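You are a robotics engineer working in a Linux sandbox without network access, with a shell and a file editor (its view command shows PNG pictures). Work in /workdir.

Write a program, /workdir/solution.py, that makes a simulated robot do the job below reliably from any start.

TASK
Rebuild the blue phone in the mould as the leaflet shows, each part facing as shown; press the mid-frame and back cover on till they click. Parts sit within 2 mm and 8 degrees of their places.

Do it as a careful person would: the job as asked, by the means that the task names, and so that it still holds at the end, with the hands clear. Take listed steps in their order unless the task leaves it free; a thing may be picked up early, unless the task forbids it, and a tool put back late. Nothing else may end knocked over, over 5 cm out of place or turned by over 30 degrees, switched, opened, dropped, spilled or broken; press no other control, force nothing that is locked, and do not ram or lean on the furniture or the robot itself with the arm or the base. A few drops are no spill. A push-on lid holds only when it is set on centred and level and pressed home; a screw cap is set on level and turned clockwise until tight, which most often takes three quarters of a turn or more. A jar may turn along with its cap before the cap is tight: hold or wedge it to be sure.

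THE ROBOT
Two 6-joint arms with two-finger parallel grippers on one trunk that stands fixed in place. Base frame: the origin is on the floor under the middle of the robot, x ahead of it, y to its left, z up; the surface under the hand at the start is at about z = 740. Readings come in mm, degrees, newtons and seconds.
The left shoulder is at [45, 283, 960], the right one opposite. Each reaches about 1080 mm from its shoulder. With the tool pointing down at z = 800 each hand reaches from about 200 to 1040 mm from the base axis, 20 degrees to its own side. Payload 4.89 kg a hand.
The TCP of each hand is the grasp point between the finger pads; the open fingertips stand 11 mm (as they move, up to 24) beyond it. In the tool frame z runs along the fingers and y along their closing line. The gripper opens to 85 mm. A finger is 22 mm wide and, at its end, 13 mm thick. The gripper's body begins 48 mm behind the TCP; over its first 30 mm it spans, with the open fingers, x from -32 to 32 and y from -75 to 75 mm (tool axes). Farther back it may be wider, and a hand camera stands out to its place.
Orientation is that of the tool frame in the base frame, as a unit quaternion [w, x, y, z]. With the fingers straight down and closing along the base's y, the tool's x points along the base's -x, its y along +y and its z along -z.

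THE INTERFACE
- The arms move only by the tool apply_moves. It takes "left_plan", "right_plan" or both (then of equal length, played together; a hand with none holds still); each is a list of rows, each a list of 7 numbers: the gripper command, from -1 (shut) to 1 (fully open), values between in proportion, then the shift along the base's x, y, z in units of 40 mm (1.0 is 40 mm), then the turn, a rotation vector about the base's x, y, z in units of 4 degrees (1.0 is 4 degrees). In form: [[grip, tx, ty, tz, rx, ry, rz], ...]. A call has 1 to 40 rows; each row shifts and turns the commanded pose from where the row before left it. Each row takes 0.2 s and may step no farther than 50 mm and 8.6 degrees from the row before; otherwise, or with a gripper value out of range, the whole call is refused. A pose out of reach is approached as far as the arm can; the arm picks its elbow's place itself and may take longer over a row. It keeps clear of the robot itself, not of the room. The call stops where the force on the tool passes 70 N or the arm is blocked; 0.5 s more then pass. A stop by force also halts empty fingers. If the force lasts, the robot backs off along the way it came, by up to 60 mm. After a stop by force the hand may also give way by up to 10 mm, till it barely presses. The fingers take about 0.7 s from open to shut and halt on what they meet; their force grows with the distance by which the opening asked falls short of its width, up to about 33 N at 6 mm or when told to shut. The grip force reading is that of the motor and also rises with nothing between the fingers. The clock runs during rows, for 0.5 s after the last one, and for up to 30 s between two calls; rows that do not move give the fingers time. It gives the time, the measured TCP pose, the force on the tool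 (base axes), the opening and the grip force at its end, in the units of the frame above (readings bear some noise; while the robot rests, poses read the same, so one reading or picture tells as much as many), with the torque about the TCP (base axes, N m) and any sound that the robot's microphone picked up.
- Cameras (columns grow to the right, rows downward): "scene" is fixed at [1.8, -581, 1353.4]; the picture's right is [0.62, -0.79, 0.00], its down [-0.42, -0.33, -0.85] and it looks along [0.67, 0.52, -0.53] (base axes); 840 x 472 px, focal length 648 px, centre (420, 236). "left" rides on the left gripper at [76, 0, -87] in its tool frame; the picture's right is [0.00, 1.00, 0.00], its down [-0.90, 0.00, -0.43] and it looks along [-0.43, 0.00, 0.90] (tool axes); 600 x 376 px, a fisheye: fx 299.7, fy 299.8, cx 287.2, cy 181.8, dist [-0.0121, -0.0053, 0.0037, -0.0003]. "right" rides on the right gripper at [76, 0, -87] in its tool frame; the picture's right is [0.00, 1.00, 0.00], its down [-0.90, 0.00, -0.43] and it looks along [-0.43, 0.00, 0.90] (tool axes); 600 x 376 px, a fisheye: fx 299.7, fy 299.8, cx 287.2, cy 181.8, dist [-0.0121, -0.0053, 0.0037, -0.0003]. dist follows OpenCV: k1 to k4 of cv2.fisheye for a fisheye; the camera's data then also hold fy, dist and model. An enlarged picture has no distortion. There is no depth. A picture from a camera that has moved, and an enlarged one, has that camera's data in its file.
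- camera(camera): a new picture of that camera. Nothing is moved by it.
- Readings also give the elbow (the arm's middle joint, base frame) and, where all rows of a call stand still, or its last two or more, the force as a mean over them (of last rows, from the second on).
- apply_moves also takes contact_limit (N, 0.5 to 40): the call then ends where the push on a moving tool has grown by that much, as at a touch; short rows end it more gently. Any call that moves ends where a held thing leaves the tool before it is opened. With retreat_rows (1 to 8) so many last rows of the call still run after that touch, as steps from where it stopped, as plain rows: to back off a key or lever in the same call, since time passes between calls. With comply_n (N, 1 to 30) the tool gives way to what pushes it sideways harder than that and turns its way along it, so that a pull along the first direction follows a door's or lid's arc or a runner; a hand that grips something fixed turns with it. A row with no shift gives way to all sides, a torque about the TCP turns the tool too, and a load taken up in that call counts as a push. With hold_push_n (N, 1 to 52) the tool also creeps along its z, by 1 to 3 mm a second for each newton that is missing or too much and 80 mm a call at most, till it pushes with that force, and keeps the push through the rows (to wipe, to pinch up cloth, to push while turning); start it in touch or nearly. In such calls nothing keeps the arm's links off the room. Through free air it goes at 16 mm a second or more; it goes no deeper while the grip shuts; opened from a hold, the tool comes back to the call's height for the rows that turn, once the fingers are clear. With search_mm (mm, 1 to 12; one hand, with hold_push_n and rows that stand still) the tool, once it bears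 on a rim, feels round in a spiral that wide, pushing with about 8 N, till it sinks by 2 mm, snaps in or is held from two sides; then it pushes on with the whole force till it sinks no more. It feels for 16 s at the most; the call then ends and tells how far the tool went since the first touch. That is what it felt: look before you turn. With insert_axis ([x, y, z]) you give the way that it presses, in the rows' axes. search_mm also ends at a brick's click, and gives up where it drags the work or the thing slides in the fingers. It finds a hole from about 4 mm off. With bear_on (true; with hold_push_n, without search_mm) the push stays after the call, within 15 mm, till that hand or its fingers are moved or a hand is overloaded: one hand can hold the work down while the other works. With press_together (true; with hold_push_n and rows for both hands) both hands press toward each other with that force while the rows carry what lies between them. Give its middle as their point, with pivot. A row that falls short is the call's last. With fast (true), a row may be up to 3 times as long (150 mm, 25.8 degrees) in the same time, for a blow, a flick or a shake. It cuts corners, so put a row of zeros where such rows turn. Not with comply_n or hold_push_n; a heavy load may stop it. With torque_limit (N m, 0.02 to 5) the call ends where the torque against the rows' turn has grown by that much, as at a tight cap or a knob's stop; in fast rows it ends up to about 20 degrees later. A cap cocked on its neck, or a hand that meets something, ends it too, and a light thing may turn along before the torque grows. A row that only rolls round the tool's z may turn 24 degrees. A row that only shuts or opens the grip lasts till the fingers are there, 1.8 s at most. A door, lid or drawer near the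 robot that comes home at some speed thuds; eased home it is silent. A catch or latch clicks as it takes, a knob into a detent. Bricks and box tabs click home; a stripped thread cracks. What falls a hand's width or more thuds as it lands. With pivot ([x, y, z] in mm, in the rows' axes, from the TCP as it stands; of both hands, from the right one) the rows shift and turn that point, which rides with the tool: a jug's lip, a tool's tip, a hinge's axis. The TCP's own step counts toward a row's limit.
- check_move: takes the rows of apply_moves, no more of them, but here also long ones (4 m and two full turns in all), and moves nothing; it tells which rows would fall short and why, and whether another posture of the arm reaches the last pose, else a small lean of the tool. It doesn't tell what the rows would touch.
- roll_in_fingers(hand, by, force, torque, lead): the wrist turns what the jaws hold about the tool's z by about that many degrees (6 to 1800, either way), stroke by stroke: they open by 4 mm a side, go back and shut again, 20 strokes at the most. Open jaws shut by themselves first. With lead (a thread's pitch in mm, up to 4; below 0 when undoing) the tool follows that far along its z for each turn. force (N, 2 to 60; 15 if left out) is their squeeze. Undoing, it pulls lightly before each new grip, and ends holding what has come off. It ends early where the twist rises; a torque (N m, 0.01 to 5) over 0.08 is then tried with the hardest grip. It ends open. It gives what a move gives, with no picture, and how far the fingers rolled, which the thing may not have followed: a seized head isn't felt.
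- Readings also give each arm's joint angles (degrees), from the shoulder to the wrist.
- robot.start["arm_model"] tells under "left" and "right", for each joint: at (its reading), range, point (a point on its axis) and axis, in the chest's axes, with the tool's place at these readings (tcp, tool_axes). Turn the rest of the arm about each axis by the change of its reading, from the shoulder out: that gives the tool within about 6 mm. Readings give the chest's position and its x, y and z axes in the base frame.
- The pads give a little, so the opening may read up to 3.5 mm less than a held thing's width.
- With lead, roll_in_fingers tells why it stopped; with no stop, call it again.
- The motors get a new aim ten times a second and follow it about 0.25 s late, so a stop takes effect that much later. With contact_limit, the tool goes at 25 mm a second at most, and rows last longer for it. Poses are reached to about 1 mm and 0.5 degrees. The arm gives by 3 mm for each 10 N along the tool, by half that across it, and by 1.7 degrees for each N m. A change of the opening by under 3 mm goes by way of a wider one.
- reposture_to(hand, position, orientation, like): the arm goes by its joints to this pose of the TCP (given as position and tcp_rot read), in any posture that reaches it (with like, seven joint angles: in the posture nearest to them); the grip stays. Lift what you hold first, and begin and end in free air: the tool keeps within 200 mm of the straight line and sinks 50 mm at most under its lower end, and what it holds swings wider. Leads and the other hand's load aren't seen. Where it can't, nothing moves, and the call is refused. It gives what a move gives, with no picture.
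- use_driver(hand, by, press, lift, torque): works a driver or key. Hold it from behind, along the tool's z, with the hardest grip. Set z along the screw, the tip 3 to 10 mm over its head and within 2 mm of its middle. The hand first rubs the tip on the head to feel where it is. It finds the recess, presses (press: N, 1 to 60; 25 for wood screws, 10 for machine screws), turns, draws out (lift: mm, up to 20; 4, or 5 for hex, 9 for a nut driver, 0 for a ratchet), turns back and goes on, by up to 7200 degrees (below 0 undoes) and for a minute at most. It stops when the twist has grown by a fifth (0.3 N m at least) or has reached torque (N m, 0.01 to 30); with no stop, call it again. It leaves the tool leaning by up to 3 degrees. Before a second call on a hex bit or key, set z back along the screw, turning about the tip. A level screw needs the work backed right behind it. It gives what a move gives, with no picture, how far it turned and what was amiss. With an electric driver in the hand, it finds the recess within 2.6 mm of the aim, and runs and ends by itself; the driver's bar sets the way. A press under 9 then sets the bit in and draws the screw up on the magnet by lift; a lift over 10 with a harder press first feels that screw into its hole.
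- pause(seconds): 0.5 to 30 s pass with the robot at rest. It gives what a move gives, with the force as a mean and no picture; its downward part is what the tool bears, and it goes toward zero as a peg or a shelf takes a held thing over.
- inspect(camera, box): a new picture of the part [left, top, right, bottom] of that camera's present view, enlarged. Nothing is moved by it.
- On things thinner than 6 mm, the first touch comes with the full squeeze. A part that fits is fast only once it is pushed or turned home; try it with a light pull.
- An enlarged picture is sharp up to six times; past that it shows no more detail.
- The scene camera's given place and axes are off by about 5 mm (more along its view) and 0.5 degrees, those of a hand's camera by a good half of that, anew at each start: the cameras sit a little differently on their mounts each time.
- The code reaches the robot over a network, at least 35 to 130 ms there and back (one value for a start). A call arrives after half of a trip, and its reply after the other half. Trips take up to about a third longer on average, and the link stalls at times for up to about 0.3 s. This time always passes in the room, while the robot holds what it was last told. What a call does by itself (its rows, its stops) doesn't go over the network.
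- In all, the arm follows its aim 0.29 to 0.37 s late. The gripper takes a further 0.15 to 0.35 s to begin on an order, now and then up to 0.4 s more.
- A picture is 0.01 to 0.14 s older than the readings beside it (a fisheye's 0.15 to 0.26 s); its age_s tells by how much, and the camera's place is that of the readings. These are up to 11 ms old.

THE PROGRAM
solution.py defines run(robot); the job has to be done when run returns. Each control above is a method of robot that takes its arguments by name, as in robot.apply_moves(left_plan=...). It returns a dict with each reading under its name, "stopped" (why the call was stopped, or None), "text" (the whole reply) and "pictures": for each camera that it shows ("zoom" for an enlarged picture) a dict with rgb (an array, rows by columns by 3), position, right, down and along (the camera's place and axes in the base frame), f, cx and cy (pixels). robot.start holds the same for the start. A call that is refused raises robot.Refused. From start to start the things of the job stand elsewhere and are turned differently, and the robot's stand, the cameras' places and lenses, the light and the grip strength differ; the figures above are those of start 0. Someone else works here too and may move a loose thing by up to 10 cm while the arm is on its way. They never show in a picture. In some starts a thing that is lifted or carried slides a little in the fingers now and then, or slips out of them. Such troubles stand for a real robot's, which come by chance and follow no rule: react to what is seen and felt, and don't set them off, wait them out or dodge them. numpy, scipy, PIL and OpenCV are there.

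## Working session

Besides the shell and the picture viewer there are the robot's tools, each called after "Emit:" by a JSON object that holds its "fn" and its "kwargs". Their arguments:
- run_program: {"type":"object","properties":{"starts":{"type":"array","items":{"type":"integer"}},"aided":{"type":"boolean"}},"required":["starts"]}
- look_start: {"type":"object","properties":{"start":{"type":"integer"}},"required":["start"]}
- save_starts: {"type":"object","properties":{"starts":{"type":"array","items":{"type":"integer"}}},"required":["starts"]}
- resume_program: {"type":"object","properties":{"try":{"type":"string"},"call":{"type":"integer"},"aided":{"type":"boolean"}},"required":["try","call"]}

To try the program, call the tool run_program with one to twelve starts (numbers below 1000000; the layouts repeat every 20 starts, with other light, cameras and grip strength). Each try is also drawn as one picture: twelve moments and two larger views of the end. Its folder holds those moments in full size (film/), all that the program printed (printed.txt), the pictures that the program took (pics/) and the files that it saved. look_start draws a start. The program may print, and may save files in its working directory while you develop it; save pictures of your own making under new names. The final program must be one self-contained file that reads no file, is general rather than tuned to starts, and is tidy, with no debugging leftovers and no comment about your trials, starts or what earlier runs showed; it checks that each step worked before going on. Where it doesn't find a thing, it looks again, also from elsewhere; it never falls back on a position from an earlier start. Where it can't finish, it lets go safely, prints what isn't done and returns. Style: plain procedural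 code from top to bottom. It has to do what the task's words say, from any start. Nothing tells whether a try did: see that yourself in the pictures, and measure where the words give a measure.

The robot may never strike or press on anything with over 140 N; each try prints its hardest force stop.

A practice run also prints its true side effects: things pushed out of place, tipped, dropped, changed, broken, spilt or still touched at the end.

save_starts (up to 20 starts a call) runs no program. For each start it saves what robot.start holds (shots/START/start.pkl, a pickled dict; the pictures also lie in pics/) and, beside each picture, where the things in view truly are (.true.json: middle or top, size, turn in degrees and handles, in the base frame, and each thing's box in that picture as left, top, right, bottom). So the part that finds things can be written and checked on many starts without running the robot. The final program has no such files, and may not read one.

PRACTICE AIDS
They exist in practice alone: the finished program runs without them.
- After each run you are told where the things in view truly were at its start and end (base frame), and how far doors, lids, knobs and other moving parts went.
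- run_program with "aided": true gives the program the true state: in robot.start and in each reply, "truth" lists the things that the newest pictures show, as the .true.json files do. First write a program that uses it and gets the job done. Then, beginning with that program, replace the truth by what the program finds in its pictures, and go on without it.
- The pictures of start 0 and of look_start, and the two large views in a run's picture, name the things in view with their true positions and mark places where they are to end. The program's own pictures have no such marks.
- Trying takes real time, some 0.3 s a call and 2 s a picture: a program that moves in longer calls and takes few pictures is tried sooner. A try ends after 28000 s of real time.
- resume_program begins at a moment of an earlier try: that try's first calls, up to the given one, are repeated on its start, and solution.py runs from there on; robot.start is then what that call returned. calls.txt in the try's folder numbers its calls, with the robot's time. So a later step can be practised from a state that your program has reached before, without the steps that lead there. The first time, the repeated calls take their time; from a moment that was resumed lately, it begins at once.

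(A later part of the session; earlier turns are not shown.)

```bash
cd /workdir && ls && wc -l src/* && cat src/a_geometry* src/b_models*
```

```text
build.sh
cal.py
collect.py
data.py
dev.py
eng.py
exp1.py
exp2.py
exp3.py
exp_lib.py
fit_batt.pkl
fit_board.pkl
fit_cam.pkl
fit_cover.pkl
fit_ear.pkl
fit_frame.pkl
fit_jack.pkl
fit_mid.pkl
fit_motor.pkl
fit_port.pkl
fit_spk.pkl
init.pkl
lib0.py
m2.py
m3.py
m4.py
m5.py
m6.py
m7.py
m8.py
m9.py
m_mould.py
mont.py
mos.py
mould_fit.pkl
mould_fit2.pkl
mould_fit3.pkl
o1.txt
o2.txt
pics
q.py
runs
shots
solution.py
src
src_old
start0
summ.py
t1.py
t2.py
t3.py
t4.py
t5.py
t6.py
t7.py
tail_dev.py
tail_log.py
tail_res.py
v
x1.py
  119 src/a_geometry.py
   89 src/b_models.py
  273 src/c_vision.py
  178 src/d_motion.py
  257 src/e_plan.py
  130 src/f_find.py
  183 src/g_handle.py
  127 src/h_job.py
 1356 total
"""Rebuilds the blue phone in its mould.

Every thing is modelled as a few coloured prisms. The hand cameras find it by matching drawings of that model and
measure it by fitting the model's edges. Lengths are in mm, angles in degrees, poses are 4 x 4 matrices.
"""
from functools import lru_cache
from types import SimpleNamespace

import cv2
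import numpy as np
from numpy.linalg import inv, norm
from scipy.ndimage import gaussian_filter1d
from scipy.optimize import least_squares
from scipy.spatial.transform import Rotation


# ---------------------------------------------------------------- geometry

def pose(shift=(0, 0, 0), turn=(0, 0, 0)):
    matrix = np.eye(4)
    matrix[:3, :3] = Rotation.from_rotvec(turn, degrees=True).as_matrix()
    matrix[:3, 3] = shift
    return matrix


def pose_of(six):
    return pose(six[:3], six[3:])


def six_of(matrix):
    return np.r_[matrix[:3, 3], Rotation.from_matrix(matrix[:3, :3]).as_rotvec(degrees=True)]


def carry(matrix, points):
    return np.asarray(points, float) @ matrix[:3, :3].T + matrix[:3, 3]


def tilt_of(matrix):
    return np.degrees(np.arccos(np.clip(matrix[2, 2], -1, 1)))


def yaw_of(matrix):
    """Turn about z, read from the y axis so that it serves for parts and for a hand that points down."""
    return np.degrees(np.arctan2(-matrix[0, 1], matrix[1, 1]))


def wrap(angle, period=360):
    return (angle + period / 2) % period - period / 2


def swing(start, end):
    """The shortest turn that takes one direction to another."""
    axis = np.cross(start, end)
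    angle = np.degrees(np.arctan2(norm(axis), np.dot(start, end)))
    return pose(turn=angle * (axis / norm(axis) if norm(axis) > 1e-9 else np.array([1., 0, 0])))


def rectangle(x, y, width, length, radius=0):
    angles = np.radians([0, 45, 90] if radius else [45])
    corners = []
    for k, (sx, sy) in enumerate([(1, 1), (-1, 1), (-1, -1), (1, -1)]):
        centre = np.array([x + sx * (width / 2 - radius), y + sy * (length / 2 - radius)])
        corners.append(centre + radius * np.c_[np.cos(angles + k * np.pi / 2), np.sin(angles + k * np.pi / 2)])
    return np.vstack(corners)


def circle(x, y, diameter):
    angles = np.arange(16) * np.pi / 8
    return np.c_[x + diameter / 2 * np.cos(angles), y + diameter / 2 * np.sin(angles)]


def prism(outline, bottom, top, colour=(0, 0, 0), side=None, sharp=True):
    side = 0.6 * np.array(colour) if side is None else side
    return SimpleNamespace(outline=np.array(outline, float), bottom=bottom, top=top, colour=colour, side=side,
                           sharp=sharp)


def patch(outline, height, colour):
    return prism(outline, height, height + 0.03, colour, colour)


def solid(prisms, spacing=1.0):
    """Faces for casting rays, and sample points along the edges, of a body made of convex prisms."""
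    faces, colours, first, points, tangents, corners = [], [], [], [], [], []
    for piece in prisms:
        sides = np.roll(piece.outline, -1, 0) - piece.outline
        lengths = norm(sides, axis=1)
        outward = np.c_[sides[:, 1], -sides[:, 0]] / lengths[:, None]
        first.append(len(faces))
        faces += [(0, 0, 1, piece.top), (0, 0, -1, -piece.bottom)]
        faces += [(*normal, 0, normal @ corner) for normal, corner in zip(outward, piece.outline)]
        colours += [piece.colour] + [piece.side] * (len(sides) + 1)
        for height in [piece.top, piece.bottom] if piece.top - piece.bottom > 0.1 else [piece.top]:
            for corner, side, length in zip(piece.outline, sides, lengths):
                count = int(length / spacing + 0.7) * piece.sharp
                corners.append((*corner, height))
                points += [(*(corner + side * (i + 0.5) / count), height) for i in range(count)]
                tangents += [(*(side / length), 0)] * count
    faces, corners = np.array(faces, np.float32), np.array(corners)
    middle = (corners.min(0) + corners.max(0)) / 2
    return SimpleNamespace(prisms=prisms, faces=faces, colours=np.array(colours, np.float32), first=np.array(first),
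                           owner=np.searchsorted(first, np.arange(len(faces)), 'right') - 1,
                           points=np.array(points), tangents=np.array(tangents), corners=corners, middle=middle,
                           size=np.ptp(corners, axis=0), radius=norm(corners - middle, axis=1).max())


def cast(body, eye, rays):
    """How far each ray goes until it meets the body (inf for a miss), and the colour that it meets."""
    slope = rays.astype(np.float32) @ body.faces[:, :3].T
    slope[slope == 0] = 1e-9
    reach = (body.faces[:, 3] - body.faces[:, :3] @ eye.astype(np.float32)) / slope
    entry = np.where(slope < 0, reach, -np.inf)
    enters = np.maximum.reduceat(entry, body.first, axis=1)
    leaves = np.minimum.reduceat(np.where(slope > 0, reach, np.inf), body.first, axis=1)
    enters[(enters > leaves) | (enters < 0)] = np.inf
    face = np.where(body.owner == enters.argmin(1)[:, None], entry, -np.inf).argmax(1)
    return enters.min(1), body.colours[face]


# ---------------------------------------------------------------- the things
# Each part has its origin in the middle of its underside, x to the right and y toward the mould's arrow.

BLACK, GREY, STEEL, WHITE = (52, 52, 54), (85, 86, 90), (190, 191, 194), (215, 215, 215)
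GOLD, COPPER, ORANGE, RED = (215, 185, 105), (195, 140, 100), (215, 100, 45), (195, 55, 50)
PAD, FLOOR, RIM = 6.9, 2.5, 4.07
WALLS = [(-25.8, -25.8, -56.8, 56.8), (25.8, 25.8, -56.8, 56.8), (-25.8, 25.8, -56.8, -56.8), (-25.8, 25.8, 56.8, 56.8),
         (-25.8, 25.8, 41.8, 41.8), (-25.8, 25.8, 13.4, 13.4), (-25.8, 23, -38.6, -38.6), (-23, -23, -38.6, 13.4),
         (23, 23, -38.6, 13.4), (-14.8, -14.8, 41.8, 56.8), (-8.5, -8.5, 45.8, 56.8), (8.5, 8.5, 45.8, 56.8),
         (-8.5, 8.5, 45.8, 45.8), (11.8, 11.8, 42.8, 56.8), (11.8, 25.8, 42.8, 42.8), (-8.8, -8.8, -56.8, -38.6),
         (13.8, 13.8, -56.8, -38.6), (13.8, 25.8, -44.8, -44.8)]
CORNERS = [(1, 1), (-1, 1), (-1, -1), (1, -1)]

BODIES = {
    'mould': solid(
        [prism(rectangle(0, 0, 94, 170, 5), -9, 0, STEEL, sharp=False),
         prism(rectangle(0, 0, 46, 112, 3.3), 0, PAD, ORANGE), patch([(10.92, 68.07), (0, 81.9), (-10.92, 68.07)], 0, RED)]
        + [prism(arm, bottom, top, BLACK, BLACK) for sx, sy in CORNERS
           for thick, bottom, top in ((4.92, 0, 7.5), (2.63, 7.5, 9.2))
           for arm in (rectangle(30.9 * sx, (53.7 + thick / 4) * sy, thick, 16.4 + thick / 2),
                       rectangle((22.7 + thick / 4) * sx, 61.9 * sy, 16.4 + thick / 2, thick))], 3),
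    'screen frame': solid(
        [prism(rectangle(0, 0, 56, 118, 4.7), 0, FLOOR, STEEL, BLACK), patch(rectangle(0, -12, 30, 34), FLOOR, GREY),
         patch(rectangle(8, 24, 12, 16), FLOOR, (230, 150, 75))]
        + [prism(rectangle((x0 + x1) / 2, (y0 + y1) / 2, x1 - x0 + 1.1, y1 - y0 + 1.1), FLOOR, RIM, BLACK, BLACK)
           for x0, x1, y0, y1 in WALLS], 3),
    'logic board': solid(
        [prism(rectangle(0, 0, 49.6, 26.4, 1), 0, 0.9, (30, 70, 135)),
         prism(rectangle(-11.57, 0.14, 21.5, 20.6), 0.9, 3.9, STEEL),
         prism(rectangle(14.48, 5.17, 14.9, 11.9), 0.9, 3.5, COPPER),
         prism(rectangle(14.49, -8.39, 12.1, 5.1), 0.9, 3.3, GOLD, BLACK)], 1.5),
    'camera': solid(
        [prism(rectangle(0, 0, 11.8, 11.8, 0.8), 0, 3.6, (68, 68, 70), (105, 100, 95)),
         prism(rectangle(-5.3, 0, 1.2, 10.6), 3.6, 3.63, (150, 150, 150), sharp=False),
         prism(rectangle(0, -5.3, 10.6, 1.2), 3.6, 3.63, (150, 150, 150), sharp=False),
         prism(circle(0, 0, 7.2), 3.6, 5.2, (105, 106, 110), (40, 40, 42)),
         patch(circle(0, 0, 5.6), 5.2, (48, 48, 52)), patch(circle(0, 0, 2.2), 5.23, (58, 64, 110))], 0.6),
    'earpiece': solid(
        [prism(rectangle(0, 0, 14.67, 8.63, 1.3), 0, 4, STEEL), patch(rectangle(0, 0, 10, 4, 1.8), 4, BLACK)], 0.6),
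    'jack': solid(
        [prism(rectangle(0, -1.55, 8.9, 9.85, 0.5), 0, 4.2, BLACK), prism(rectangle(0, 4.9, 9, 3.1), 0, 1, BLACK),
         prism(rectangle(0, 4.9, 3.4, 3.1), 1, 3.8, (140, 140, 140))]
        + [patch(rectangle(x, -4.08, 1.84, 4.02), 4.2, GOLD) for x in (-2.8, 0, 2.8)], 0.6),
    'motor': solid(
        [prism(circle(0, 0, 9.67), 0, 3.5, (200, 160, 75), (155, 120, 50)), patch(circle(0, 0, 7.25), 3.5, RED)], 0.6),
    'port board': solid(
        [prism(rectangle(0, 0, 20.6, 16.2, 0.8), 0, 0.9, (45, 135, 60)),
         prism(rectangle(0, -4.42, 8.57, 7.02), 0.9, 3.73, STEEL),
         prism(rectangle(0, 5.39, 11.03, 3.03), 0.9, 2.54, GOLD, BLACK)], 0.7),
    'speaker': solid(
        [prism(rectangle(0, 0, 14.64, 15.86, 1.3), 0, 4.4, BLACK), patch(circle(0, 0, 11.2), 4.4, WHITE),
         patch(circle(0, 0, 6.4), 4.43, (88, 92, 102))], 0.7),
    'battery': solid(
        [prism(rectangle(0, 0, 43.65, 49.45, 1), 0, 4.2, (62, 62, 64)),
         patch(rectangle(0, 21.2, 43.1, 7.04), 4.2, (215, 175, 35)),
         patch(rectangle(13.08, 22.18, 9, 3.47), 4.23, COPPER),
         patch(rectangle(-6.29, -16.57, 21.84, 8.41), 4.2, (170, 170, 170))], 1.5),
    'mid-frame': solid(
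        [prism(rectangle(0, 0, 56, 118, 4.1), 0, 5.85, (62, 62, 62)),
         patch(rectangle(-0.19, -4.49, 44.2, 85.3, 1.5), 5.85, STEEL),
         patch(rectangle(-4.69, 41.58, 25.2, 9.1, 1.5), 5.85, STEEL),
         patch(rectangle(11.81, 27.03, 11.85, 13.87, 1), 5.88, GREY),
         patch(rectangle(-4.17, 14, 10.78, 8.79), 5.88, BLACK)], 3),
    'back cover': solid(
        [prism(rectangle(0, 0, 58.4, 119.6, 5), 0, 8.4, (55, 68, 160)),
         patch(rectangle(18.13, 49.03, 15, 15, 3), 8.4, BLACK), patch(circle(5.44, 51.73, 4.1), 8.4, (225, 222, 195)),
         patch(circle(18.3, 49.2, 9.2), 8.43, GREY), patch(circle(18.3, 49.2, 7), 8.46, (35, 35, 38))], 2),
}

# What is fixed to the bench, in the mould's axes: x, y, width, length and top. The mould's plate is at height 0.
BENCH_HEIGHT, TABLE, BENCH_EDGE, LEAFLET_FOOT = 740, -9, -182, 178
FIXTURES = [(0, 0, 98, 170, 0), (-168, 5.5, 178, 296, -6), (169, 5.5, 178, 217, -6),
            (-122.5, 123.5, 63, 7, 2), (-122.5, 39.3, 64.5, 7, 2), (-213.4, -26.1, 60, 7, 2), (-122.5, -28.4, 45, 7, 2),
            (-213.4, -110.2, 60, 7, 2), (-122.5, -107.8, 45, 7, 2), (-213.5, 77.2, 32, 38, 2), (135.5, 70.6, 38, 20, 2),
            (215.2, 70.6, 9, 9, 2), (112.2, 5.2, 7, 10, 2), (168, 5.2, 11, 7, 2), (224.2, 5.2, 7, 7, 2),
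            (130.2, -60, 15, 12, 2), (200, -60, 12, 13, 2), (440, -79, 120, 122, 67), (-450, 80, 124, 150, 25)]

# The leaflet: where each part goes on the screen frame, in order.
SEATS = {'logic board': (0, 27.6, FLOOR), 'camera': (18.8, 49.8, FLOOR), 'earpiece': (0, 51.3, FLOOR),
         'jack': (-20.3, 49.3, FLOOR), 'motor': (19.8, -50.8, FLOOR), 'port board': (2.5, -47.7, FLOOR),
         'speaker': (-17.3, -47.7, FLOOR), 'battery': (0, -12.6, FLOOR), 'mid-frame': (0, 0, 3.1),
         'back cover': (0, 0, 2.5)}
SYMMETRY = {'earpiece': 180, 'speaker': 180, 'motor': 15}

# How far over its underside the fingertips best hold a part, and how far over its seat it may first come to rest.
GRIP_HEIGHTS = {'logic board': -1, 'port board': -1, 'battery': 0.5, 'mid-frame': 1.2, 'back cover': 2.2}
REST_HEIGHTS = {'screen frame': 0.6, 'mid-frame': 2.4, 'back cover': 3}
```

```bash
cd /workdir && cat src/c_vision* src/d_motion*
```

```text
# ---------------------------------------------------------------- vision
# A view is a picture without distortion: rgb, f, centre, the pose of the camera and how far that may be off (play).

TILE = 32
SPINS = np.arange(0, 360, 10)
AZIMUTHS = {0: 1, 15: 6, 30: 12, 45: 16, 60: 20, 75: 22, 90: 24, 110: 16, 130: 14, 150: 8, 180: 1}
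ASPECTS = [pose(turn=(180, 0, 0)) @ pose(turn=(lean * np.cos(a), lean * np.sin(a), 0))
           for lean, count in AZIMUTHS.items() for a in np.arange(count) * 2 * np.pi / count]
TURNS = np.array([[(pose(turn=(0, 0, spin)) @ aspect)[:3, :3] for spin in SPINS] for aspect in ASPECTS])


def pixels(view, points):
    """Pixels of points that are given in the camera's axes."""
    return view.centre + view.f * points[..., :2] / points[..., 2:]


def sample(image, spots):
    spots = spots.astype(np.float32)
    return cv2.remap(image, spots[..., 0], spots[..., 1], cv2.INTER_LINEAR, borderMode=cv2.BORDER_REPLICATE)


def in_picture(view, spots, border=2):
    return ((spots > border) & (spots < np.array(view.rgb.shape[1::-1]) - 1 - border)).all(-1)


def grid_rays(count, pitch):
    steps = (np.arange(count) - (count - 1) / 2) * pitch
    return np.dstack([*np.meshgrid(steps, steps), np.ones((count, count))])


def tones(rgb):
    """Brightness and two hues, each of which hardly depends on the exposure but for an offset."""
    red, green, blue = np.moveaxis(rgb, -1, 0)
    total = red + green + blue + 40
    return np.stack([np.log(total), 2.2 * (red - blue) / total, 2.2 * (2 * green - red - blue) / total], -1)


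def edge_field(tone):
    """Edge directions as doubled angles, so that it doesn't matter which side is the brighter."""
    down, across = np.gradient(tone, axis=(-3, -2))
    xx, yy, xy = (across ** 2).sum(-1), (down ** 2).sum(-1), (across * down).sum(-1)
    return np.stack([xx - yy, 2 * xy], -1) / (xx + yy + 0.012)[..., None]


def pixel_size(body):
    return 2 * body.radius / (TILE - 4)


@lru_cache(maxsize=None)
def drawing(name, aspect):
    """The body seen from one aspect, at twice the size of a tile; the fourth channel is its cover."""
    body, distance = BODIES[name], 280.0
    eye = inv(pose((0, 0, distance)) @ ASPECTS[aspect] @ pose(-body.middle))
    rays = grid_rays(2 * TILE, pixel_size(body) / 2 / distance).reshape(-1, 3)
    depth, colour = cast(body, eye[:3, 3], rays @ eye[:3, :3].T)
    return (np.c_[colour, np.ones(len(rays))] * np.isfinite(depth)[:, None]).reshape(2 * TILE, -1, 4).astype(np.float32)


def templates(name, chosen):
    tiles = []
    for aspect, spin in chosen:
        turn = cv2.getRotationMatrix2D((TILE - 0.5, TILE - 0.5), -float(SPINS[spin]), 1)
        turned = cv2.warpAffine(drawing(name, aspect), turn, (2 * TILE, 2 * TILE))
        tiles.append(cv2.GaussianBlur(cv2.resize(turned, (TILE, TILE), interpolation=cv2.INTER_AREA), (3, 3), 0.6))
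    tiles = np.array(tiles)
    cover = tiles[..., 3:]
    tone = tones(tiles[..., :3] + (1 - cover) * np.float32([150, 110, 150]))
    edges = edge_field(tone).reshape(len(tiles), -1)
    mask = (cover > 0.8).reshape(len(tiles), -1).astype(np.float32)
    mask /= np.maximum(mask.sum(1, keepdims=True), 1)
    tone = tone.reshape(len(tiles), -1, 3)
    mean = np.einsum('kp,kpc->kc', mask, tone)
    tone = tone - mean[:, None]
    return SimpleNamespace(mask=mask, mean=mean, tone=(tone * mask[..., None]).reshape(len(tiles), -1),
                           spread=np.einsum('kp,kpc->k', mask, tone ** 2),
                           edges=edges / (edges ** 2).sum(1, keepdims=True))


def likeness(tone, edges, places, drawn):
    """How well each template matches the picture with its corner at each place."""
    windows = np.lib.stride_tricks.sliding_window_view
    scores = []
    for start in range(0, len(places), 1500):
        rows, columns = places[start:start + 1500].T
        seen = windows(tone, (TILE, TILE, 3))[rows, columns].reshape(len(rows), -1, 3)
        mean = np.stack([np.ascontiguousarray(seen[..., c]) @ drawn.mask.T for c in range(3)], -1)
        spread = (seen ** 2).sum(-1) @ drawn.mask.T - (mean ** 2).sum(-1)
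        pattern = 2 * (seen.reshape(len(rows), -1) @ drawn.tone.T) / (spread + drawn.spread + 0.02)
        outline = windows(edges, (TILE, TILE, 2))[rows, columns].reshape(len(rows), -1) @ drawn.edges.T
        off = ((mean - drawn.mean) ** 2 * np.float32([0.5, 2, 2])).sum(-1)
        scores.append(0.5 * pattern + 0.6 * outline - 0.6 * off / (1 + off))
    return np.vstack(scores)


def search(view, name, point, radius, lean, count):
    """The likeliest poses, with their scores, of a thing within radius of point and tilted by up to lean."""
    body = BODIES[name]
    toward = carry(inv(view.camera), point)
    distance, gaze = norm(toward), swing([0, 0, 1], toward)
    pitch = pixel_size(body) / distance
    span = 2 * int(radius / pixel_size(body)) + TILE + 2
    rays = grid_rays(span, pitch)
    spots = pixels(view, carry(gaze, rays))
    tone = tones(sample(cv2.GaussianBlur(view.rgb, (0, 0), 0.65 * pitch * view.f), spots))
    edges = edge_field(tone)
    gaze = view.camera @ gaze
    chosen = np.argwhere(TURNS[..., 2] @ gaze[2, :3] >= np.cos(np.radians(lean)))
    inner = (slice(TILE // 2, 1 - TILE // 2),) * 2
    busy = cv2.blur(norm(edges, axis=-1), (TILE * 3 // 4,) * 2)[inner] > 0.12
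    places = np.argwhere(busy & in_picture(view, spots)[inner])
    if not len(places):
        return []
    if len(places) > 1500:
        places = places[places.sum(1) % 2 == 0]
        upright = chosen[np.argsort(-TURNS[tuple(chosen.T)][:, :, 2] @ gaze[2, :3])]
        rough = likeness(tone, edges, places, templates(name, np.r_[upright[:40], upright[40::len(upright) // 20]]))
        places = places[np.argsort(-rough.max(1))[:500]]
    scores = likeness(tone, edges, places, templates(name, chosen))
    found = []
    for _ in range(count):
        place, k = np.unravel_index(scores.argmax(), scores.shape)
        ray = gaze[:3, :3] @ rays[tuple(places[place] + TILE // 2)]
        ray -= gaze[:3, :2].sum(1) * pitch / 2
        guess = pose(gaze[:3, 3] + ray * (point[2] - gaze[2, 3]) / ray[2])
        guess[:3, :3] = gaze[:3, :3] @ TURNS[tuple(chosen[k])]
        found.append((scores[place, k], guess @ pose(-body.middle)))
        alike = (TURNS[tuple(chosen.T)] * TURNS[tuple(chosen[k])]).sum((1, 2)) > 1 + 2 * np.cos(np.radians(25))
        scores[np.ix_(norm(places - places[place], axis=1) < TILE / 4, alike | (radius > 60))] = -9
    return found


def hidden(points, blockers):
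    """Which points, in the camera's axes, lie behind one of the blockers, which are bodies with their poses there."""
    behind = np.zeros(len(points), bool)
    for body, place in blockers:
        eye = inv(place)
        behind |= cast(body, eye[:3, 3], points @ eye[:3, :3].T)[0] < 0.999
    return behind


def visible_edges(body, seen, blockers):
    """The edge points that show from the camera, with the step in colour across each (zero on the outline)."""
    eye = inv(seen)[:3, 3]
    rays = body.points - eye
    distance = norm(rays, axis=1)
    rays /= distance[:, None]
    across = np.cross(rays, body.tangents)
    across /= norm(across, axis=1)[:, None] + 1e-9
    (depth_a, colour_a), (depth_b, colour_b) = (cast(body, eye, rays + side * across / distance[:, None])
                                                for side in (0.12, -0.12))
    outline = np.isinf(depth_a) != np.isinf(depth_b)
    step = np.where(outline[:, None], 0, colour_a - colour_b)
    shows = (np.minimum(depth_a, depth_b) > distance - 1) & (outline | (norm(step, axis=1) > 12))
    shows &= ~hidden(carry(seen, body.points), blockers)
    return body.points[shows], across[shows], step[shows] / (norm(step[shows], axis=1)[:, None] + 1e-9)


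def match_edges(view, seen, edges, reach):
    """Looks within reach of each model edge for one in the picture; gives their offsets, weights and derivatives."""
    points, across, step = edges
    if not len(points):
        return np.zeros(0), np.zeros(0), np.zeros((0, 7))
    local = carry(seen, points)
    spots = pixels(view, local)
    normals = pixels(view, carry(seen, points + 0.01 * across)) - spots
    normals /= norm(normals, axis=1)[:, None] + 1e-12
    scale = view.f / local[:, 2]
    limit = max(2.0, reach * scale.mean())
    pitch = max(0.5, limit / 14)
    steps = np.arange(-20, 21) * pitch
    profile = sample(view.smooth, spots[:, None] + steps[:, None] * normals[:, None])
    slope = 3 * gaussian_filter1d(profile, 1.5, axis=1, order=1)
    strength = np.where(step.any(1)[:, None], np.einsum('nsc,nc->ns', slope, step), 0.7 * norm(slope, axis=2))
    middle = strength[:, 1:-1]
    peaks = np.sqrt(np.maximum(middle, 0)) * (middle >= strength[:, :-2]) * (middle > strength[:, 2:])
    peaks *= (abs(steps[1:-1]) <= limit) * np.exp(-0.5 * (steps[1:-1] / limit) ** 2)
    rows, best = np.arange(len(points)), peaks.argmax(1)
    before, top, after = (strength[rows, best + k] for k in range(3))
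    offsets = (steps[best + 1] + pitch * np.clip(0.5 * (before - after) / (before - 2 * top + after - 1e-9), -1, 1))
    weights = np.clip((peaks[rows, best] ** 2 - 2) / 12, 0, 1)
    push = np.c_[normals, -(normals * local[:, :2]).sum(1) / local[:, 2]] @ seen[:3, :3]
    slopes = np.c_[push, np.radians(np.cross(points, push)), (push * points).sum(1)]
    inside = in_picture(view, spots, 4)
    return (offsets / scale)[inside], weights[inside], slopes[inside]


def fit(views, name, guess, doubt, reach, blockers=()):
    """Fits a thing's edges to some views, from a guessed pose with the covariance doubt (in the thing's axes).

    The pose holds for the last view's camera; the others may be off by their play, and the model by a little in size.
    Also gives the share of the visible edges that the pictures bear out (support) and how well the colours match.
    """
    body, place, size = BODIES[name], guess, 4 + 3 * len(views)
    blocked = [[(other, inv(view.camera) @ at) for other, at in [*blockers, *view.fingers]] for view in views]
    belief = np.eye(size) / views[0].play ** 2
    belief[:6, :6], belief[6, 6] = inv(doubt), (body.radius / 0.04) ** 2
    shifts, supports, edges, swell = np.zeros((len(views), 3)), np.zeros(len(views)), {}, 0
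    for stage in range(9):
        rows = []
        for i, view in enumerate(views):
            seen = inv(view.camera) @ place @ pose(shifts[i])
            fine = max(0.25, 2 * seen[2, 3] / view.f)
            width = fine * max(1, reach / fine) ** max(0, 1 - stage / 6)
            if stage % 3 == 0:
                edges[i] = visible_edges(body, seen, blocked[i])
            offsets, weights, slopes = match_edges(view, seen, edges[i], width)
            misses = (offsets - swell * slopes[:, 6]) / (0.6 * fine)
            supports[i] = weights @ np.exp(-0.5 * misses ** 2) / max(len(offsets), 12)
            slopes = np.hstack([slopes] + [slopes[:, :3] * (i == k) for k in range(len(views) - 1)])
            rows.append(np.c_[offsets / width, weights * 40 / max(40, len(offsets)), slopes / width])
        rows = np.vstack(rows)
        offsets, weights, slopes = rows[:, 0], rows[:, 1], rows[:, 2:]
        pull = belief @ np.r_[six_of(inv(place) @ guess), 0, -shifts[:-1].ravel()]
        change = np.zeros(size)
        for _ in range(3):
            trust = 25 * weights / (1 + ((offsets - slopes @ change) / 0.3) ** 2)
            information = slopes.T @ (trust[:, None] * slopes) + belief
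            change = np.linalg.solve(information, slopes.T @ (trust * offsets) + pull)
        place, swell = place @ pose_of(change[:6]), change[6]
        shifts[:-1] += change[7:].reshape(-1, 3)
    colours = [colour_match(view, body, inv(view.camera) @ place @ pose(shift), others)
               for view, shift, others in zip(views, shifts, blocked)]
    return SimpleNamespace(pose=place, support=supports.mean(), colour=np.mean(colours))


def colour_match(view, body, seen, blockers):
    """How well the body's colours match the picture where it should show, from about 0 to 1."""
    toward = carry(seen, body.middle)
    rays = carry(swing([0, 0, 1], toward), grid_rays(48, body.radius / 23 / norm(toward)).reshape(-1, 3))
    eye = inv(seen)
    depth, colour = cast(body, eye[:3, 3], rays @ eye[:3, :3].T)
    shows = np.isfinite(depth) & in_picture(view, pixels(view, rays))
    shows[shows] = ~hidden(rays[shows] * depth[shows, None], blockers)
    if shows.sum() < 20:
        return 0.0
    expected, found = tones(colour[shows]), tones(sample(view.smooth, pixels(view, rays[shows])[None])[0])
    off = ((expected.mean(0) - found.mean(0)) ** 2 @ [0.5, 2, 2])
    expected, found = expected - expected.mean(0), found - found.mean(0)
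    pattern = (2 * (expected * found).sum(1).mean() + 0.03) / ((expected ** 2 + found ** 2).sum(1).mean() + 0.03)
    return pattern - off / (1 + off)


def spread(shift, turn):
    return np.diag(np.r_[np.broadcast_to(shift, 3), np.broadcast_to(turn, 3)] ** 2.0)


def merit(result):
    return result.support + result.colour


def crossing(views, points):
    """Where the rays from the views' cameras through these points come closest."""
    rays = [point - view.camera[:3, 3] for view, point in zip(views, points)]
    across = [1.0001 * np.eye(3) - np.outer(ray, ray) / (ray @ ray) for ray in rays]
    return np.linalg.solve(sum(across), sum(matrix @ point for matrix, point in zip(across, points)))


def recognise(views, name, point, radius, lean, blockers=()):
    """The best fit of a thing near a point, or None where nothing of the kind shows."""
    body, fits = BODIES[name], []
    roughs = [[fit([view], name, guess, spread(6, 12), 1.3 * pixel_size(body))
               for _, guess in search(view, name, point, radius, lean, 3)] for view in views]
    if not all(roughs):
        return None
    for i, rough in [(i, rough) for i in range(len(views)) for rough in roughs[i]]:
        middles = [carry((rough if k == i else max(roughs[k], key=merit)).pose, body.middle) for k in range(len(views))]
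        guess = pose(crossing(views, middles) - middles[i]) @ rough.pose
        fits.append(fit(views, name, guess, spread(2, 10), 1.5, blockers))
    best = max(fits, key=merit).pose
    fits += [fit(views, name, best @ pose(turn=(0, 0, spin)), spread(2, 10), 1.5, blockers) for spin in (90, 180, 270)]
    return max(fits, key=merit)


# ---------------------------------------------------------------- the hands
# A hand's aim is the pose that it was last sent to, which is closer to the truth than a single reading.

DOWN = pose(turn=(0, 180, 0))
WRIST_RANGE, CLEAR_HEIGHT = 165, 105
world = SimpleNamespace()


class Trouble(Exception):
    """A step can't be finished."""


def reading(side):
    w, x, y, z = world.reply[side + '_tcp_rot']
    return pose(world.reply[side + '_position'], Rotation.from_quat([x, y, z, w]).as_rotvec(degrees=True))


def new_hand(side):
    lens = world.reply['pictures'][side]
    axes = Rotation.from_matrix(np.c_[lens['right'], lens['down'], lens['along']]).as_rotvec(degrees=True)
    opening = world.reply[side + '_opening']
    return SimpleNamespace(side=side, sign=1 if side == 'left' else -1, aim=reading(side), asked=min(opening, 85),
                           opening=opening, lens=lens, mount=inv(reading(side)) @ pose(lens['position'], axes))


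def tip_length(opening):
    """How far the fingertips stand beyond the TCP."""
    return np.sqrt(57.15 ** 2 - (opening / 2 - 5.4) ** 2) - 32.5


def upright(position, yaw):
    return pose(position, (0, 0, yaw)) @ DOWN


def easy_yaw(hand, position):
    """The yaw at which the wrist is in the middle of its range."""
    x, y = position[0] - 60, position[1] - 420 * hand.sign
    return np.degrees(np.arctan2(y, x) + hand.sign * np.arcsin(min(1, 127 / np.hypot(x, y))))


def wrist_turn(hand, tool):
    return wrap(yaw_of(tool) - easy_yaw(hand, tool[:3, 3]))


def rows_between(hand, start, end, stride):
    """Rows along a straight line, turning the way that keeps the wrist within its range."""
    yaws = [easy_yaw(hand, tool[:3, 3]) + wrist_turn(hand, tool) for tool in (start, end)]
    leans = [six_of(pose(turn=(0, 0, -yaw)) @ tool @ DOWN)[3:] for yaw, tool in zip(yaws, (start, end))]
    shift = end[:3, 3] - start[:3, 3]
    count = int(max(norm(shift) / stride, (abs(yaws[1] - yaws[0]) + norm(leans[1] - leans[0])) / 8) + 0.999)
    turns = [pose(turn=(0, 0, yaw)) @ pose(turn=lean)
             for yaw, lean in zip(np.linspace(*yaws, count + 1), np.linspace(*leans, count + 1))]
    return [[*shift / count / 40, *six_of(after @ inv(before))[3:] / 4] for before, after in zip(turns, turns[1:])]


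def play(hand, rows, **options):
    """Runs rows with the present grip, and gives the reason if they were stopped."""
    grip = np.clip(hand.asked / 42.5 - 1, -1, 1)
    for first in range(0, len(rows), 40):
        plan = [[float(grip), *map(float, row)] for row in rows[first:first + 40]]
        world.reply = world.robot.apply_moves(**{hand.side + '_plan': plan}, **options)
        world.sounds += str(world.reply.get('heard') or '')
        if world.reply['stopped']:
            break
    hand.opening = world.reply[hand.side + '_opening']
    return world.reply['stopped']


def move(hand, *poses, stride=45, rest=1, **options):
    """Goes through the poses in turn, and gives the reason if it was stopped on the way."""
    rows = [row for start, end in zip([hand.aim, *poses], poses) for row in rows_between(hand, start, end, stride)]
    stopped = play(hand, rows + [[0] * 6] * rest, **options)
    error = six_of(inv(poses[-1]) @ reading(hand.side))
    astray = stopped or norm(error[:3]) > 4 or norm(error[3:]) > 1.5
    hand.aim = reading(hand.side) if astray else poses[-1] @ pose_of(0.15 * error)
    return stopped


def set_opening(hand, opening):
    hand.asked = opening
    play(hand, [[0] * 6] * 3)


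def touch(hand, goal, stride=1.0):
    """Goes gently toward a pose until something is met, and gives the distance by which it fell short."""
    way = goal[:3, 3] - hand.aim[:3, 3]
    way /= norm(way)
    if not move(hand, goal, stride=stride, rest=2, contact_limit=3):
        return 0
    short = max(0.01, (goal[:3, 3] - hand.aim[:3, 3]) @ way)
    hand.aim = pose(-short * way) @ goal
    return short


def back_off(hand, distance):
    return move(hand, hand.aim @ pose((0, 0, -distance)), stride=10)


def raised(place, rise):
    return pose((0, 0, rise)) @ place


def travel(hand, goal, height):
    """Goes up to a height over the mould's plate, across and down, turning only well away from the leaflet."""
    above = [raised(tool, max(0, world.mould[2, 3] + height - tool[2, 3])) for tool in (hand.aim, goal)]
    aside = [pose(-max(0, on_bench(tool[:3, 3])[1] - 110) * world.mould[:3, 1]) @ tool for tool in above]
    return move(hand, above[0], *aside, above[1], goal, rest=2)


def on_bench(points):
    """Points of the base frame in the mould's axes."""
    return carry(inv(world.mould), points)


def rest_pose(hand):
    return upright((450, 600 * hand.sign, 1050), 0)


def change_hands():
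    travel(world.hand, rest_pose(world.hand), CLEAR_HEIGHT)
    world.hand, world.idle = world.idle, world.hand


def hand_for(point):
    if point[1] * world.hand.sign < -110:
        change_hands()
    return world.hand


def square_yaw(hand, point):
    """The easiest yaw that is square to the mould."""
    return easy_yaw(hand, point) + wrap(yaw_of(world.mould) - easy_yaw(hand, point), 90)


def finger_bodies(hand):
    """The fingers as they hide things from the camera, with some margin."""
    shape = [(-0.15, -0.3), (8.5, -0.3), (18, 14), (42, 65), (-0.15, 65)]
    finger = solid([prism(shape, -12, 12)], 100)
    lying = np.array([[0, 0, -1, 0], [1, 0, 0, hand.opening / 2], [0, -1, 0, tip_length(hand.opening)], [0, 0, 0, 1]])
    return [(finger, hand.aim @ pose(turn=(0, 0, half)) @ lying) for half in (0, 180)]


def look(hand, point, radius):
    """An enlarged view of what lies within radius of a point."""
    camera, lens = hand.aim @ hand.mount, hand.lens
    toward = carry(inv(camera), point)
    matrix = np.array([[lens['f'], 0, lens['cx']], [0, lens['fy'], lens['cy']], [0, 0, 1]])
    centre = cv2.fisheye.projectPoints(toward.reshape(1, 1, 3), np.zeros(3), np.zeros(3), matrix,
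                                       np.array(lens['dist'], float))[0].ravel()
    size = np.array(lens['rgb'].shape[1::-1])
    half = int(np.clip(lens['f'] * np.arctan(radius / norm(toward)), 48, size[1] / 2))
    u, v = np.clip(centre, half, size - half).astype(int).tolist()
    zoom = world.robot.inspect(camera=hand.side, box=[u - half, v - half, u + half, v + half])['pictures']['zoom']
    rgb = zoom['rgb'].astype(np.float32)
    return SimpleNamespace(rgb=rgb, smooth=cv2.GaussianBlur(rgb, (0, 0), 0.8), f=zoom['f'], camera=camera,
                           centre=np.array([zoom['cx'], zoom['cy']]) - 0.5, play=0.6, fingers=finger_bodies(hand))


def viewpoint(hand, point, yaw, distance, slant):
    """The pose of the hand, pointing down, whose camera sees a point at this distance and slant."""
    tool = upright(point, yaw)
    camera = distance * np.array([np.sin(np.radians(slant)), 0, -np.cos(np.radians(slant))])
    return tool @ pose(camera - hand.mount[:3, 3])


def view_from(hand, point, radius, yaw, distance, slant):
    hand.asked = 85
    travel(hand, viewpoint(hand, point, yaw, distance, slant), CLEAR_HEIGHT)
    return look(hand, point, radius)


def close_views(point, radius):
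    """Two views of a point from well apart."""
    hand = hand_for(point)
    turns = (60, -60) if wrist_turn(hand, hand.aim) > 0 else (-60, 60)
    return [view_from(hand, point, radius, easy_yaw(hand, point) + turn, 205 + radius / 2, 25) for turn in turns]
```

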